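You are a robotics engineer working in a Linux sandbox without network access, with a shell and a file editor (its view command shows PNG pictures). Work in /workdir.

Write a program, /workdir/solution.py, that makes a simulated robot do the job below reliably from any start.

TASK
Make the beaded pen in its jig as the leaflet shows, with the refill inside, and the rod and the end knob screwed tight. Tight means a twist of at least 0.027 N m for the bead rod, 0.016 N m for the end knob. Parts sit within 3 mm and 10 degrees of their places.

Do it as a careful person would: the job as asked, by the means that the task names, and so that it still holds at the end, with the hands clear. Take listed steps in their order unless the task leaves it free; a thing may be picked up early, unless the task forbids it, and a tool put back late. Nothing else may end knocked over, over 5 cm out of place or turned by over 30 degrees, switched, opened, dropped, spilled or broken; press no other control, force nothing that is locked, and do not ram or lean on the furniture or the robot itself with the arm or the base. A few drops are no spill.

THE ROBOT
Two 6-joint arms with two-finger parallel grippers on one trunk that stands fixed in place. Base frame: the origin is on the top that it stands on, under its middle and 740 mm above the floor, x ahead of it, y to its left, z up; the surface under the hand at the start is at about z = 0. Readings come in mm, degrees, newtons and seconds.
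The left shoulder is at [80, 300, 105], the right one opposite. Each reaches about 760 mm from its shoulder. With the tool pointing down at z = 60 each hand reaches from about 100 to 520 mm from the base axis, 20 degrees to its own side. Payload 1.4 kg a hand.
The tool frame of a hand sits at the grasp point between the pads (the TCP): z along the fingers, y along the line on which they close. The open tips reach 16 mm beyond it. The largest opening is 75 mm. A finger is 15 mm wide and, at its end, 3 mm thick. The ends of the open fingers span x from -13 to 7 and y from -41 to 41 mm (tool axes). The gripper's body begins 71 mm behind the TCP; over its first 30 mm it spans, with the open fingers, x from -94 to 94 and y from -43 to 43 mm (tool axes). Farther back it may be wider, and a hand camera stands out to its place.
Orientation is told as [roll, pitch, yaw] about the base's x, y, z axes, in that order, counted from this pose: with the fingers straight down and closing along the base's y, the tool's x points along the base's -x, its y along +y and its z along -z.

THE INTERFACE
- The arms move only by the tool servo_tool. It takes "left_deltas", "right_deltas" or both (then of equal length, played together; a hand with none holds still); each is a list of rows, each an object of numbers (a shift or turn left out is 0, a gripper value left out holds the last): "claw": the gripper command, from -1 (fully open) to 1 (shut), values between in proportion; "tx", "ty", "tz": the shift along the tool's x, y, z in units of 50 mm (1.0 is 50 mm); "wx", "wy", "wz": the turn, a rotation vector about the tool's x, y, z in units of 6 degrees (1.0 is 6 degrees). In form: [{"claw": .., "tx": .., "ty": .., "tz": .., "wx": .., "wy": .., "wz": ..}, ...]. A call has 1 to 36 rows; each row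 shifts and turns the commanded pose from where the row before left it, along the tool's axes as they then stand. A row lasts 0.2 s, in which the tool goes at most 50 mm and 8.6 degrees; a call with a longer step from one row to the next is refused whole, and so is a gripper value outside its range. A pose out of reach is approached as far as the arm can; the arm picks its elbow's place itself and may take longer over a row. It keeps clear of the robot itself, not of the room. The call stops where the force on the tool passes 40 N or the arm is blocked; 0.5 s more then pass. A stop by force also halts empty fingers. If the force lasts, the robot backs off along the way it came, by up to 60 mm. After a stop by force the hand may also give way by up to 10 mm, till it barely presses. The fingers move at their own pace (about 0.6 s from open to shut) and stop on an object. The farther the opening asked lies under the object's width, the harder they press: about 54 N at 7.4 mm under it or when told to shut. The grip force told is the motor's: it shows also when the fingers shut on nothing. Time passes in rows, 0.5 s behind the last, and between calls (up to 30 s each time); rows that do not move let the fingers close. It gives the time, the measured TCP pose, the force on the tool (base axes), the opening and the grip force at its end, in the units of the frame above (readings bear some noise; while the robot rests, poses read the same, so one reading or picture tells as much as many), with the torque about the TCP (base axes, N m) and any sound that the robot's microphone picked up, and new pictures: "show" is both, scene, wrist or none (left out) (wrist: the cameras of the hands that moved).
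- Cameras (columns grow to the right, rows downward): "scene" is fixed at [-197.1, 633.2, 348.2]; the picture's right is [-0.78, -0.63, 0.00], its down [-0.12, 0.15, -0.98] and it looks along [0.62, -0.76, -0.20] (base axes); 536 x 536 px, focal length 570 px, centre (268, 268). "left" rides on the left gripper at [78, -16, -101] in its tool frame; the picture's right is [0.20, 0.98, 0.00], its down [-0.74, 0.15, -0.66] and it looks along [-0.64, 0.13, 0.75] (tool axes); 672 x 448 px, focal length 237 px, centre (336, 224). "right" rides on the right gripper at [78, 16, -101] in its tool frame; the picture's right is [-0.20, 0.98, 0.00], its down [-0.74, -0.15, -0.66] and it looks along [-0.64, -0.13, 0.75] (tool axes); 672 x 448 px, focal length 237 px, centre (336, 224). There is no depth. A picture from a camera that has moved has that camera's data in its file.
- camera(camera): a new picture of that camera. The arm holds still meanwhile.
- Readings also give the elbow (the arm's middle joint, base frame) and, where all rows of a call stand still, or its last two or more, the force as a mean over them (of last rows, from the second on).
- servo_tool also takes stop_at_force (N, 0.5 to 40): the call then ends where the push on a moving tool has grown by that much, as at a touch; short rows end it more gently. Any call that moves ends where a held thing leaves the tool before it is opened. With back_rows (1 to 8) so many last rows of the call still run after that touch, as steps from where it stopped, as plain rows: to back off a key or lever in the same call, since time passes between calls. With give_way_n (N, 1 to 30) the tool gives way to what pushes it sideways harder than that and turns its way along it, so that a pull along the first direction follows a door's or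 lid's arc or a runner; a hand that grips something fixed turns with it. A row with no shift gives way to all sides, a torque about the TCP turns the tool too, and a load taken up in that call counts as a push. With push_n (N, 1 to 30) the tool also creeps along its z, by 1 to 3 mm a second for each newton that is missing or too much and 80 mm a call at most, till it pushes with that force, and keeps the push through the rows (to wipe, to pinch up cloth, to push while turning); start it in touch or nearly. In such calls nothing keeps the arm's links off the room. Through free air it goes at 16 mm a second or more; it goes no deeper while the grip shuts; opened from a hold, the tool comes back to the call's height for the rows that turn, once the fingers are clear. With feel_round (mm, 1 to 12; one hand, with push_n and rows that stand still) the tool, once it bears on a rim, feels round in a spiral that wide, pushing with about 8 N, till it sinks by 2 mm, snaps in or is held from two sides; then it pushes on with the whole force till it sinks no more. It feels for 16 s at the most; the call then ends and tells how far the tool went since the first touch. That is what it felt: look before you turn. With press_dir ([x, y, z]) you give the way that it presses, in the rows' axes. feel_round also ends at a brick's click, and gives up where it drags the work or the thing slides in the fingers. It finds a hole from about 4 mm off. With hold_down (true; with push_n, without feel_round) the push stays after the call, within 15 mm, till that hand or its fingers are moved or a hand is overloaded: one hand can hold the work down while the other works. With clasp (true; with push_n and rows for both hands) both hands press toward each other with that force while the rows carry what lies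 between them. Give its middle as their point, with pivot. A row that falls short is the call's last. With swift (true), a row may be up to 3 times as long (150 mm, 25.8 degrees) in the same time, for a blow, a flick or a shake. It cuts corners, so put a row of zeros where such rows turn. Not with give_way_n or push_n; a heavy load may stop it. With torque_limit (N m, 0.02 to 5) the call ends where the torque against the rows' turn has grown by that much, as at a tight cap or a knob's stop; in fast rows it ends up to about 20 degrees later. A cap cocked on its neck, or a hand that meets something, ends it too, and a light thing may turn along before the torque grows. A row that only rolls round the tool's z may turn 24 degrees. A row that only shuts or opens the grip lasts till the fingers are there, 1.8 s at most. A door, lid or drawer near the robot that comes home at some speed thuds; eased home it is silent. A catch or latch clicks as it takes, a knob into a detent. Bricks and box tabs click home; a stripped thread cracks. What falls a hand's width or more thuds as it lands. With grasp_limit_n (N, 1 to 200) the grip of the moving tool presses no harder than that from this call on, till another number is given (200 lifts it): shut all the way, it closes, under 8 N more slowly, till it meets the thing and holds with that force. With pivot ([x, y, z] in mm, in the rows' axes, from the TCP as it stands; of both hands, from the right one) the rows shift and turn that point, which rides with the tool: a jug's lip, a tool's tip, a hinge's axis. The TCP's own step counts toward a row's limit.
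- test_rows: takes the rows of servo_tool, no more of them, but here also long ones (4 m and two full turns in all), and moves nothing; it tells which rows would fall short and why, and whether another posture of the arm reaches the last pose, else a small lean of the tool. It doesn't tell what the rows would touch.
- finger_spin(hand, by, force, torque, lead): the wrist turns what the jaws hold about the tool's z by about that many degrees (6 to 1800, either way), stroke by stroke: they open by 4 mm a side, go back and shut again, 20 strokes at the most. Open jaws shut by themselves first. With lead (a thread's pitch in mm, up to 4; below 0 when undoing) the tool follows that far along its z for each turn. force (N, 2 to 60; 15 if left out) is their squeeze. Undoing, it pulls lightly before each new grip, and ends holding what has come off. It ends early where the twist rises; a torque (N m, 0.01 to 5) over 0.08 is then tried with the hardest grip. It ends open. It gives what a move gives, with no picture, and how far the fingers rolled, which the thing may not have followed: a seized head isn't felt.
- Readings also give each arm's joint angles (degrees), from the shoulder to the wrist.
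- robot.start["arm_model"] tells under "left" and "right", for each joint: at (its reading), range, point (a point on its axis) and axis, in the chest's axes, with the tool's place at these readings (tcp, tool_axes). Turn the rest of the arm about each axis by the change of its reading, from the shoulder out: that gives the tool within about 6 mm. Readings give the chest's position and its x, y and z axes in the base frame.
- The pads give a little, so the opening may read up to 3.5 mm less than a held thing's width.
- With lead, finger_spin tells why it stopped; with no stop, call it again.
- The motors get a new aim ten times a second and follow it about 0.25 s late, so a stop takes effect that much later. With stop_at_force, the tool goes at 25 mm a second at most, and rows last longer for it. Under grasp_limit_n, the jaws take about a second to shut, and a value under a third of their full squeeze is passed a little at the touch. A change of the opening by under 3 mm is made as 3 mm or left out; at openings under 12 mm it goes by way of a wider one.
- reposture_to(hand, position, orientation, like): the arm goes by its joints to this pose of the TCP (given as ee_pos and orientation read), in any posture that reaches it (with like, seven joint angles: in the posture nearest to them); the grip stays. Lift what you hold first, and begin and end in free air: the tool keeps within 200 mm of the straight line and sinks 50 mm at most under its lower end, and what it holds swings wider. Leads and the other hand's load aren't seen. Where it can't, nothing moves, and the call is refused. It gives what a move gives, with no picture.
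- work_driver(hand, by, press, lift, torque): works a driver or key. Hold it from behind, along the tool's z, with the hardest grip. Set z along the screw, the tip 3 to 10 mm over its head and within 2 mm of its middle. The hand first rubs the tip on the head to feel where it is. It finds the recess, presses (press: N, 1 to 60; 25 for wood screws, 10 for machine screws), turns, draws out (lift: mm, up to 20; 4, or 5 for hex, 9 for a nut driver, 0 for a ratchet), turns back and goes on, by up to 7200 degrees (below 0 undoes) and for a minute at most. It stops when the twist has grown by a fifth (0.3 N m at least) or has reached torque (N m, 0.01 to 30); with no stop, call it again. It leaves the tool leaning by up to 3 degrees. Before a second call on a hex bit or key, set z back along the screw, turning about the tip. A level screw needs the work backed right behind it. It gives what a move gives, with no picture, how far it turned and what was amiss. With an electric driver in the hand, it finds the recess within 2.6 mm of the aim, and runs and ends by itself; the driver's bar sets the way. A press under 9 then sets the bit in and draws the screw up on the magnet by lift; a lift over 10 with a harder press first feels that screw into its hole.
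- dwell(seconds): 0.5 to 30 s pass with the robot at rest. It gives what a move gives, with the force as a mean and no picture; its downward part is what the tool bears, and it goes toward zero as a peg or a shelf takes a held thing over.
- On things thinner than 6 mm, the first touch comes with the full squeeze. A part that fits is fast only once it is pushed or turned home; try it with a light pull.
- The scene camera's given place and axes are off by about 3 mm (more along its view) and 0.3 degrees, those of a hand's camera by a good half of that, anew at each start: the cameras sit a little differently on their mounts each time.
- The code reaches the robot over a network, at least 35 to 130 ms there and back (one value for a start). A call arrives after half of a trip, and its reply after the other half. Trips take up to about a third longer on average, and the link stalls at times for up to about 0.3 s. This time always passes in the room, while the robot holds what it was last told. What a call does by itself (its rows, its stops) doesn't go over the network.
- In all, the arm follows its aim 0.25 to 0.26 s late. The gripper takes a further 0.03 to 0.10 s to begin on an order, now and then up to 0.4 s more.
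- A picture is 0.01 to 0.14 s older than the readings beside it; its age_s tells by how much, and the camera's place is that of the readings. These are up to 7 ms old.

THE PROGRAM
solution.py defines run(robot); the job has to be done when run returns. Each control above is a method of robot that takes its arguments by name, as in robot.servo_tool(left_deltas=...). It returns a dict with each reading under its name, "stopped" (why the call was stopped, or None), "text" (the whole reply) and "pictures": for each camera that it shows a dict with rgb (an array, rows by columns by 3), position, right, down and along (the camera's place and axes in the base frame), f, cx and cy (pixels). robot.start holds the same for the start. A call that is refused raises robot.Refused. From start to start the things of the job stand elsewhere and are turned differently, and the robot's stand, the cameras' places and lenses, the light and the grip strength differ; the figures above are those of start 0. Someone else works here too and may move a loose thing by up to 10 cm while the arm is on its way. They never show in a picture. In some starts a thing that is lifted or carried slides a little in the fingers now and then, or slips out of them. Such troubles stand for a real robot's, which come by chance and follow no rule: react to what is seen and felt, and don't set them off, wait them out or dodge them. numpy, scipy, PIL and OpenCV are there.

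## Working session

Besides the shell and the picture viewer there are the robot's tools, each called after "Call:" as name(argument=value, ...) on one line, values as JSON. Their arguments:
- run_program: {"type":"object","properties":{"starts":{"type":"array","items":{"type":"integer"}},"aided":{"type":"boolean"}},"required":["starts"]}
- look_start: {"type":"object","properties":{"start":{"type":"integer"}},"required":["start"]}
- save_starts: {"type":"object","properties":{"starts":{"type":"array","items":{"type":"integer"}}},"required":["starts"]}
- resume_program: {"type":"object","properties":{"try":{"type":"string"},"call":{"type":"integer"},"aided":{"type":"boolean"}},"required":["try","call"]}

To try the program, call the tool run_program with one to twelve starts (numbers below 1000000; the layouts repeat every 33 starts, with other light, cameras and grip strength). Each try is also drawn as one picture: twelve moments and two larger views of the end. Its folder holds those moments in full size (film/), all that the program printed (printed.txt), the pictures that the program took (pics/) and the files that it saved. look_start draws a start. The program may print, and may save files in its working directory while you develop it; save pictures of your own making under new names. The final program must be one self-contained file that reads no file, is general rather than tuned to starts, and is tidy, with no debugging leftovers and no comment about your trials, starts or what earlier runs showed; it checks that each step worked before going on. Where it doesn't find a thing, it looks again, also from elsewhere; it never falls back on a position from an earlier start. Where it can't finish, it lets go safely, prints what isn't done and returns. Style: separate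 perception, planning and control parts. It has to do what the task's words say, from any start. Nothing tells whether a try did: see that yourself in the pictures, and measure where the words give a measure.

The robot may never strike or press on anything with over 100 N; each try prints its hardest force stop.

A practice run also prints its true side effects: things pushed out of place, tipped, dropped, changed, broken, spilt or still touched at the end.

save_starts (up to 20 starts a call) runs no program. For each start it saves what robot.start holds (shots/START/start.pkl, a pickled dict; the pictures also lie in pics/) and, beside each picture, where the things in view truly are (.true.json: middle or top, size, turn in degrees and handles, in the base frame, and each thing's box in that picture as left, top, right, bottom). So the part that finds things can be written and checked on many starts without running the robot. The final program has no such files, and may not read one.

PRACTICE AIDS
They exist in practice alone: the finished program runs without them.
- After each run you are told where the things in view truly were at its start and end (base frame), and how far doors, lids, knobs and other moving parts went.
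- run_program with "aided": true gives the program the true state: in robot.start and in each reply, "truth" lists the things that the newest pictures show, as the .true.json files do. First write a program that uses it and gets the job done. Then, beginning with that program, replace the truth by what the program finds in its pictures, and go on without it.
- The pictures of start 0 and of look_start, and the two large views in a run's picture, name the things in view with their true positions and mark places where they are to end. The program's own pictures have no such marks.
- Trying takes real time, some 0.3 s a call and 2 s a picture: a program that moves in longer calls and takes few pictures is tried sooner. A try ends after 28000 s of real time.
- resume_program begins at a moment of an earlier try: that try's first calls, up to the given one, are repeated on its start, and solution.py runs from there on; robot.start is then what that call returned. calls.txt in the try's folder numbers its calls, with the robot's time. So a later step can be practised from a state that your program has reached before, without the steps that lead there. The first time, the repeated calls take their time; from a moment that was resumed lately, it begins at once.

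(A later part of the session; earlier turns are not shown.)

View /workdir/runs/043_start309/film.png

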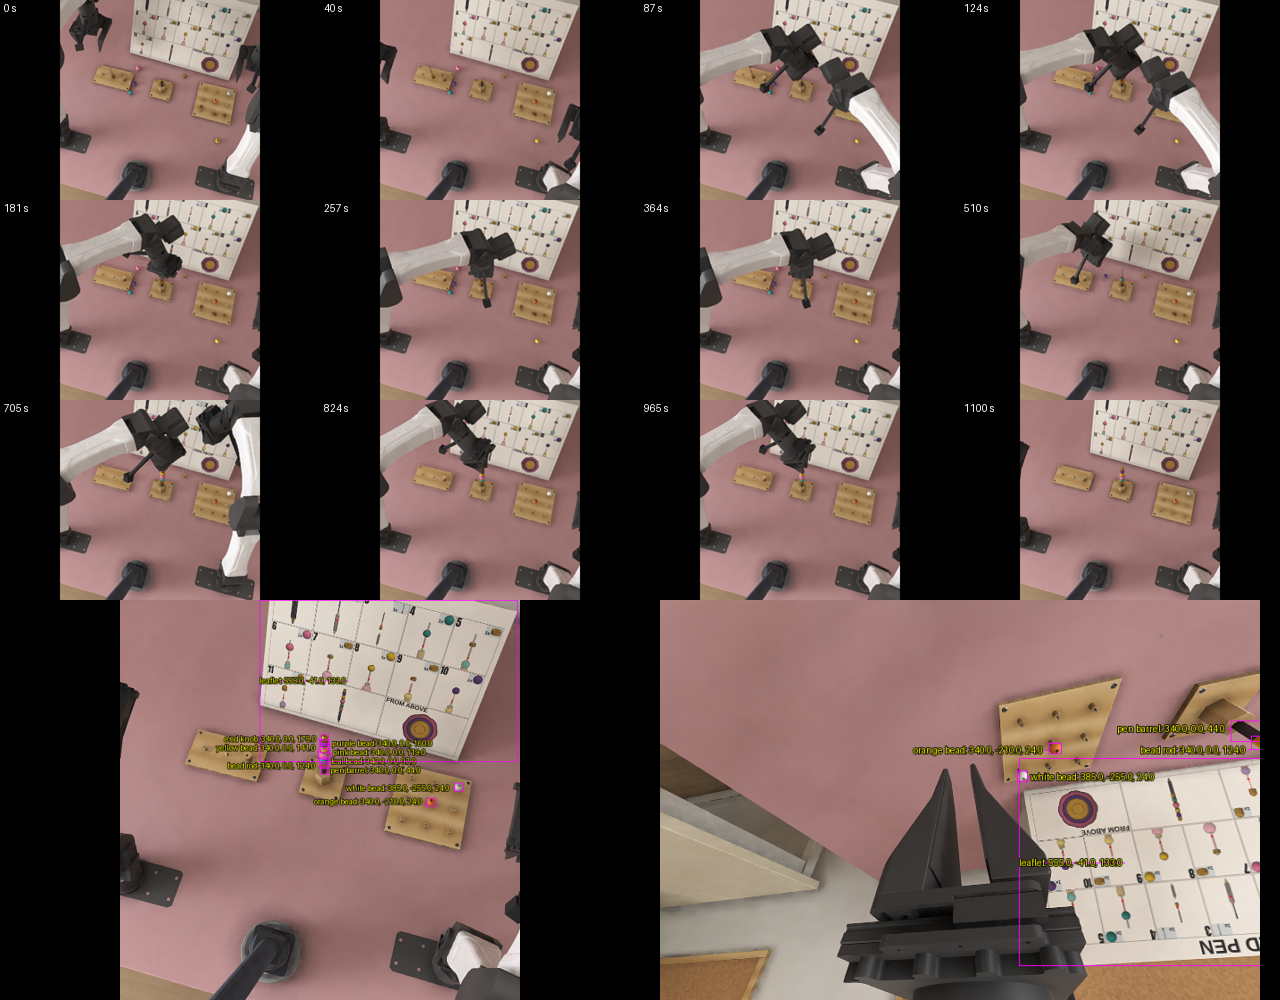

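View /workdir/runs/043_start318/film.png

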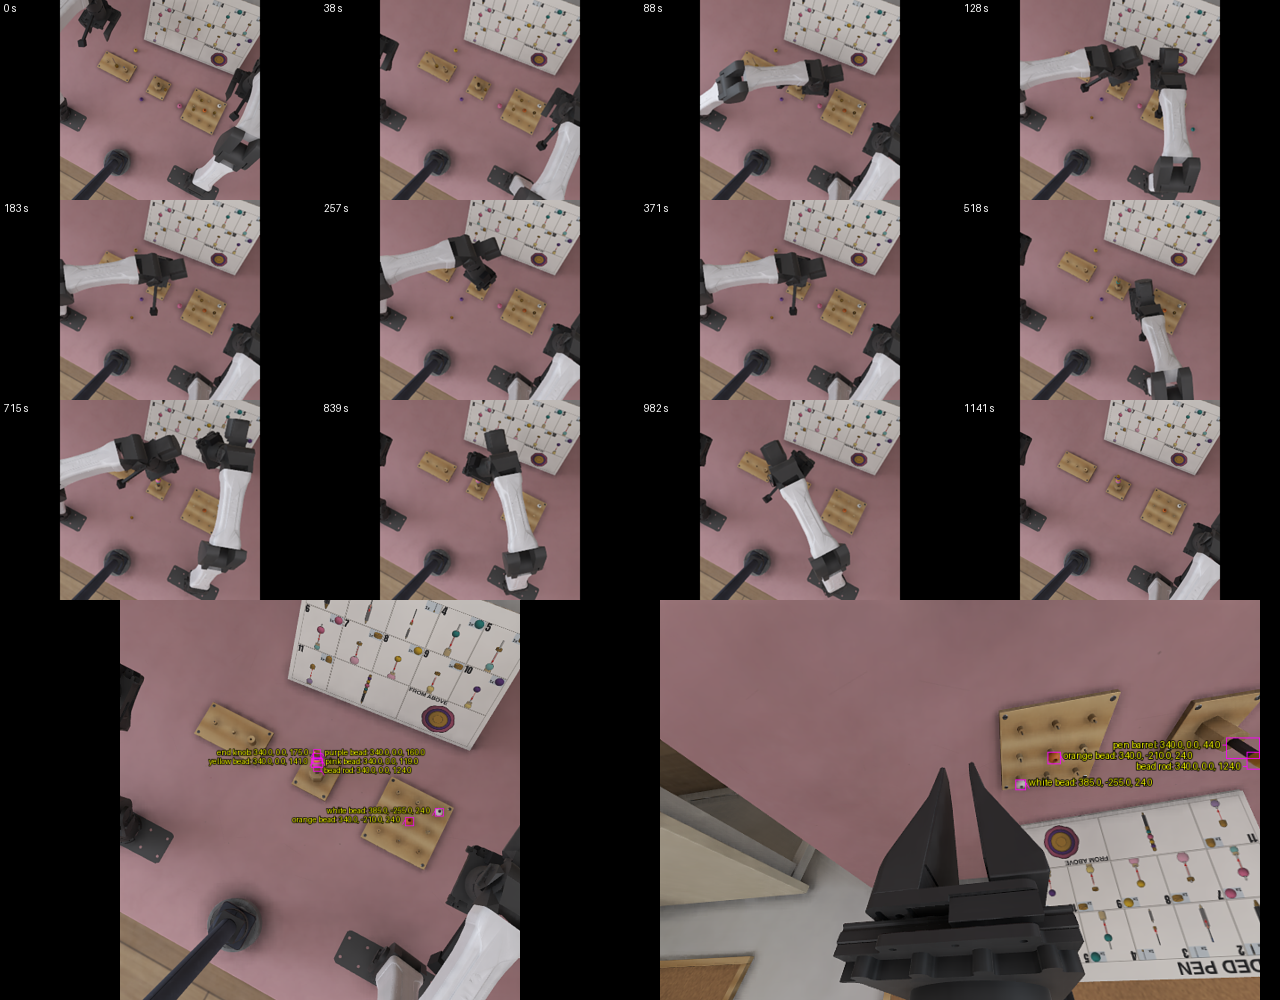

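```bash
cd /workdir && cmp solution.py tmp/pen_v4.py && echo same && grep -nE "^(import|from) " solution.py; echo '--- file access / debug'; grep -nE "open\(|imread|imwrite|np\.load|np\.save|pickle|truth|breakpoint|TODO|XXX|debug" solution.py; echo '--- prints'; grep -n "print(" solution.py; echo '--- words on trials'; grep -niE "trial|practice|earlier run|layout|start [0-9]|aided|seed" solution.py; echo '--- sections'; grep -nE "^# " solution.py | head -40; python3 -m pyflakes solution.py 2>&1 | head; echo '--- printed'; for d in runs/043_*; do echo "$d: $(tr '\n' '|' < $d/printed.txt)"; done; ls runs/043_start309
```

```text
same
11:import copy
12:from contextlib import suppress
13:from dataclasses import dataclass, field, replace
14:from itertools import chain
16:import cv2
17:import numpy as np
18:from scipy.ndimage import maximum_filter1d
19:from scipy.spatial import ConvexHull
20:from scipy.spatial.transform import Rotation
--- file access / debug
788:    """The pose of the robot's base frame, from where the two hands stood at first, as read and in truth."""
--- prints
2327:                print("The %s has left the fingers." % arm.load.shape.name)
2346:                print("Trying again, as %s." % trouble)
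2390:            print("Stopped, as %s." % reason)
2392:    print("Not done: %s." % ", ".join(left) if left else "The pen is complete.")
--- words on trials
571:    trials = grid_of(np.arange(180, 461, 20), np.arange(-280, 281, 20), np.arange(-18, 19, 6))
572:    stations = frame(turn(trials[:, 2:] * UP), trials * [1, 1, 0])
574:    return stations[np.argmax(scores - 2 * np.abs(trials[:, 2]))]
753:        """A state under which the boards lie roughly right in all the views, by ever narrower random trials."""
761:            trials = random.multivariate_normal(mean, spread, 600)
762:            states = self.PRIOR + self.SPREAD * np.pad(trials, ((0, 0), (0, 6)))
764:                         for view, wood in zip(views, maps)) - (trials ** 2).sum(1)
766:            steps, mean = trials[best] - mean, trials[best].mean(0)
882:            trials = change + np.vstack([np.zeros(6), random.normal(0, scale * width * spread, (700, 6))])
883:            columns = np.clip(np.round(slopes @ trials.T), -reach, reach).astype(int) + reach
884:            scores = strength[rows, columns].sum(0) - 0.6 * (((total + trials) / spread) ** 2).sum(1)
885:            change = trials[scores.argmax()]
968:        trials = best + grid_of(*runs)
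969:        poses = frame(turn(trials[:, 2:] * UP), trials * [1, 1, 0])
976:        best = trials[scores.argmax()]
--- sections
22:# ======================================================================================
23:# Geometry
24:# ======================================================================================
145:# ======================================================================================
146:# What the station, the parts and the hands are like
147:# ======================================================================================
444:# ======================================================================================
445:# Perception: pictures and the calibration of the arms
446:# ======================================================================================
795:# ======================================================================================
796:# Perception: the parts
797:# ======================================================================================
1121:# ======================================================================================
1122:# Planning: clearance and paths
1123:# ======================================================================================
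1284:# ======================================================================================
1285:# Planning: grasps, holds and viewpoints
1286:# ======================================================================================
1685:# ======================================================================================
1686:# Control: the arms
1687:# ======================================================================================
1885:# ======================================================================================
1886:# Control: the job
1887:# ======================================================================================
python3.13: No module named pyflakes
--- printed
runs/043_start300: Trying again, as the teal bead is not where it was.|The pen is complete.|
runs/043_start303: Trying again, as the spacer bead looks different from close by.|The pen is complete.|
runs/043_start306: Trying again, as the spacer bead is not where it was.|The pen is complete.|
runs/043_start309: Trying again, as the teal bead did not go on.|Trying again, as the right arm did not arrive (it is off course).|Trying again, as the purple bead is not where it was.|The pen is complete.|
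runs/043_start312: Trying again, as the spacer bead cannot go on the pen as it is held.|The pen is complete.|
runs/043_start314: The pen is complete.|
runs/043_start315: The pen is complete.|
runs/043_start318: The pen is complete.|
runs/043_start323: The pen is complete.|
runs/043_start326: The pen is complete.|
runs/043_start329: The pen is complete.|
runs/043_start351: The pen is complete.|
calls.txt
film
film.png
pics
printed.txt
solution.py
```

```bash
cd /workdir && head -c 900 runs/043_start309/calls.txt; echo; ls runs/043_start309/pics | wc -l; ls runs/043_start309/film; grep -n "did not go on\|not where it was\|looks different\|cannot go on" solution.py; sed -n 2318,2392p solution.py
```

```text
1 3.2 s servo_tool
2 6.2 s servo_tool
3 7.0 s servo_tool
4 7.0 s camera
5 9.4 s servo_tool
6 9.5 s camera
7 11.9 s servo_tool
8 11.9 s camera
9 14.1 s servo_tool
10 14.2 s camera
11 16.1 s servo_tool
12 16.2 s camera
13 18.6 s servo_tool
14 18.7 s camera
15 20.6 s servo_tool
16 20.7 s camera
17 21.7 s servo_tool
18 25.8 s servo_tool
19 25.8 s camera
20 28.2 s servo_tool
21 28.3 s camera
22 30.7 s servo_tool
23 30.7 s camera
24 32.9 s servo_tool
25 33.0 s camera
26 35.1 s servo_tool
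27 35.1 s camera
28 37.5 s servo_tool
29 37.6 s camera
30 39.5 s servo_tool
31 39.6 s camera
32 40.6 s servo_tool
33 57.5 s servo_tool
34 57.5 s camera
35 58.8 s servo_tool
36 60.5 s servo_tool
37 61.5 s servo_tool
38 61.6 s camera
39 62.8 s servo_tool
40 64.0 s servo_tool
41 66.1 s servo_tool
42 66.1 s camera
43 67.9 s servo_tool
44 70.3 s servo_tool
45 74.3 s servo_tool
46 74.3 s camera
47 74.4 s camera
48 7
326
00_0s.png
01_40s.png
02_87s.png
03_124s.png
04_181s.png
05_257s.png
06_364s.png
07_510s.png
08_705s.png
09_824s.png
10_965s.png
11_1100s.png
35:    """The job cannot go on."""
2112:            raise Trouble("the %s is not where it was" % part.shape.name)
2116:            raise Trouble("the %s looks different from close by" % part.shape.name)
2197:            raise Trouble("the %s cannot go on the pen as it is held" % step.shape.name)
2232:        raise Trouble("the %s did not go on" % step.shape.name)
            self.turn_on(arm, step, arc, 0)
            self.pen_axis = UP

    # ---- the whole

    def recover(self):
        """Brings the hands clear after some trouble, and takes note of a part that has left the fingers."""
        for arm in self.arms:
            if arm.load and not arm.grips(arm.load.shape):
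                print("The %s has left the fingers." % arm.load.shape.name)
                self.last_seen, arm.load = arm.load.moved(arm.tool).place * [1, 1, 0], None
                self.robot.dwell(seconds=2)
            if arm.load:
                foot = arm.load.moved(arm.tool).at(arm.load.shape.foot)
                clear = self.scene.pen.balls()[:, 2].max() + 12 if np.linalg.norm(foot[:2]) < 20 else 45
                if foot[2] < clear:
                    arm.slide(shifted(arm.tool, (clear - foot[2]) * UP), 30)
            elif Room(self.scene, arm, arm.opening, alone=True).gap(arm.joints)[0] < 8:
                arm.fingers(max(arm.opening, 8) + 4)
                arm.withdraw()

    def persist(self, action, step):
        for attempt in range(TRIES):
            try:
                if attempt:
                    self.recover()
                return action(step)
            except Trouble as trouble:
                print("Trying again, as %s." % trouble)
        raise Failure("every attempt with the %s fails" % step.shape.name)

    def put_on(self, step):
        """Takes up a step from wherever the attempt before has left it."""
        holder = next((arm for arm in self.arms if arm.load), None)
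        self.misses += 1
        if holder and self.misses >= 3:
            self.examine(self.put_down(holder))
        if holder or not self.lifted or not self.is_on(step):
            self.bring(step)
            if not self.is_on(step):
                raise Trouble("the %s does not show on the pen" % step.shape.name)
        if step.thread:
            self.screw(step)

    def carry_out(self):
        self.survey()
        for step in leaflet_steps():
            self.persist(self.set_aside, step)
        for step in leaflet_steps():
            self.last_seen, self.lifted, self.heights = None, False, []
            self.persist(self.put_on, step)
            self.done.append(step)
        self.straighten(self.done[-1])

    def clear_away(self):
        """Puts down what is still held, and takes both hands away."""
        if self.scene.base is None:
            return
        self.recover()
        for arm in self.arms:
            if arm.load:
                self.put_down(arm)
        for arm in self.arms:
            self.rest(arm)


def run(robot):
    job = Job(robot)
    for action in (job.carry_out, job.clear_away):
        try:
            action()
        except (Trouble, Failure) as reason:
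            print("Stopped, as %s." % reason)
    left = [step.shape.name for step in leaflet_steps()[len(job.done):]]
    print("Not done: %s." % ", ".join(left) if left else "The pen is complete.")
```

```bash
cd /workdir && awk '{print}' runs/043_start309/calls.txt | cut -c1-110 | sed -n 215,320p
```

```text
215 411.2 s camera
216 412.1 s servo_tool
217 412.1 s camera
218 412.2 s camera
219 414.3 s servo_tool
220 415.1 s servo_tool
221 418.9 s servo_tool
222 420.3 s servo_tool
223 423.9 s servo_tool
224 425.3 s servo_tool
225 426.7 s servo_tool
226 433.7 s servo_tool
227 433.7 s camera
228 433.8 s camera
229 434.7 s servo_tool
230 435.9 s servo_tool
231 437.0 s servo_tool
232 437.1 s camera
233 437.2 s camera
234 439.0 s servo_tool
235 439.1 s camera
236 439.2 s camera
237 442.6 s servo_tool
238 443.8 s servo_tool
239 445.8 s servo_tool
240 445.8 s camera
241 445.9 s camera
242 454.6 s servo_tool
243 459.3 s servo_tool
244 459.4 s camera
245 460.6 s servo_tool
246 462.4 s servo_tool
247 463.4 s servo_tool
248 463.4 s camera
249 464.6 s servo_tool
250 465.8 s servo_tool
251 467.6 s servo_tool
252 467.6 s camera
253 469.6 s servo_tool
254 473.0 s servo_tool
255 477.4 s servo_tool
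256 477.5 s camera
257 477.6 s camera
258 478.6 s servo_tool
259 479.9 s servo_tool
260 481.1 s servo_tool
261 482.2 s servo_tool
262 483.4 s servo_tool
263 483.5 s camera
264 483.6 s camera
265 485.4 s servo_tool
266 485.5 s camera
267 485.6 s camera
268 488.4 s servo_tool
269 489.4 s servo_tool
270 491.4 s servo_tool
271 491.4 s camera
272 491.5 s camera
273 495.2 s servo_tool
274 498.5 s servo_tool
275 498.6 s camera
276 499.7 s servo_tool
277 501.5 s servo_tool
278 502.4 s servo_tool
279 502.5 s camera
280 503.8 s servo_tool
281 505.1 s servo_tool
282 506.2 s servo_tool
283 508.5 s servo_tool
284 508.6 s camera
285 510.4 s servo_tool
286 513.3 s servo_tool
287 518.9 s servo_tool
288 518.9 s camera
289 519.0 s camera
290 520.1 s servo_tool
291 521.5 s servo_tool
292 521.5 s camera
293 521.6 s camera
294 523.5 s servo_tool
295 523.6 s camera
296 523.6 s camera
297 526.5 s servo_tool
298 527.7 s servo_tool
299 529.7 s servo_tool
300 529.8 s camera
301 529.8 s camera
302 534.2 s servo_tool
303 537.4 s servo_tool
304 537.4 s camera
305 538.6 s servo_tool
306 540.4 s servo_tool
307 541.4 s servo_tool
308 541.5 s camera
309 543.5 s servo_tool
310 543.5 s camera
311 545.3 s servo_tool
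312 549.5 s servo_tool
313 554.1 s servo_tool
314 554.2 s camera
315 554.3 s camera
316 555.4 s servo_tool
317 556.5 s servo_tool
318 557.7 s servo_tool
319 558.9 s servo_tool
320 558.9 s camera
```

```bash
cd /workdir && sed -n 2186,2233p solution.py; ls runs/043_start309/pics | sed -n 95,135p | tr '\n' ' '
```

```text
                break
        else:
            raise Trouble("the %s does not show in the fingers" % arm.load.shape.name)
        arm.load, self.last_seen = load.moved(np.linalg.inv(arm.tool)), load.place * [1, 1, 0]
        return self.sight_pen([view.behind(view.screens + load.bodies()) for view in views])

    def line_up(self, arm, step):
        """Brings the load's foot just above the top of the pen; tells how it is held there."""
        seat, foot = pen_seat(step), step.shape.foot
        hold = plan_hold(self.scene, arm, arm.load, seat)
        if hold is None:
            raise Trouble("the %s cannot go on the pen as it is held" % step.shape.name)
        self.rest(arm.other)
        arm.travel(arm.solve(presenting(arm.load, self.on_pen(step.top + 12 - foot), hold.azimuth))[0][0])
        watch = plan_watch(self.scene, arm.other, arm, seat.end - seat.entry + hold.short * UP)
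        if watch is None:
            raise Trouble("the other hand finds no place to watch from")
        arm.other.travel(watch, NEARLY_SHUT)
        for attempt in range(6):
            if not self.sight(arm):
                raise Trouble("the top of the pen does not show")
            spot = arm.load.at(foot)
            lowered = arm.calibration.tools(arm.dipped(ENTRY_GAP))[0]
            drift = (to_world(lowered, spot) - to_world(arm.calibration.tools(arm.aim)[0], spot)) * [1, 1, 0]
            goal = presenting(arm.load, self.on_pen(step.top) + (ENTRY_GAP - foot) * UP - drift, hold.azimuth)
            miss = to_world(goal, spot) - to_world(arm.tool, spot)
            if np.linalg.norm(miss / [0.7, 0.7, 1.5]) < 1 + 0.2 * attempt:
                return hold
            if (np.abs(pose_error(goal, arm.tool)) > [6, 6, 4, 5, 5, 8]).any():
                arm.slide(goal)
            arm.settle(to_world(goal, spot), spot, [0.5, 0.5, 1.2])
        raise Trouble("the %s does not come into line with the pen" % step.shape.name)

    def enter(self, arm, step):
        """Lowers a part that is lined up a little way onto the pen, and makes sure that it went on."""
        lined_up, depth = arm.tool, min(ENTRY_DEPTH, step.top - step.loose_height - step.shape.foot + 1.5)
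        for dip in (ENTRY_GAP + depth, 2.0, 2.0):
            arm.send(arm.rows_along(arm.dipped(dip), 15))
            with suppress(Trouble):
                self.sight(arm)
            foot = arm.load.moved(arm.tool).at(step.shape.foot)
            if np.linalg.norm(foot - self.on_pen(foot[2])) > 2.5 or not arm.grips(step.shape):
                break
            if foot[2] < step.top - depth / 3:
                return
        arm.slide(shifted(lined_up, 5 * UP), 20)
        raise Trouble("the %s did not go on" % step.shape.name)

222_left.json 222_left.png 224_left.json 224_left.png 226_left.json 226_left.png 229_left.json 229_left.png 231_left.json 231_left.png 235_left.json 235_left.png 237_left.json 237_left.png 242_left.json 242_left.png 243_right.json 243_right.png 246_left.json 246_left.png 247_right.json 247_right.png 249_left.json 249_left.png 250_right.json 250_right.png 252_left.json 252_left.png 253_right.json 253_right.png 255_left.json 255_left.png 256_right.json 256_right.png 266_left.json 266_left.png 267_right.json 267_right.png 271_left.json 271_left.png 272_right.json 
```

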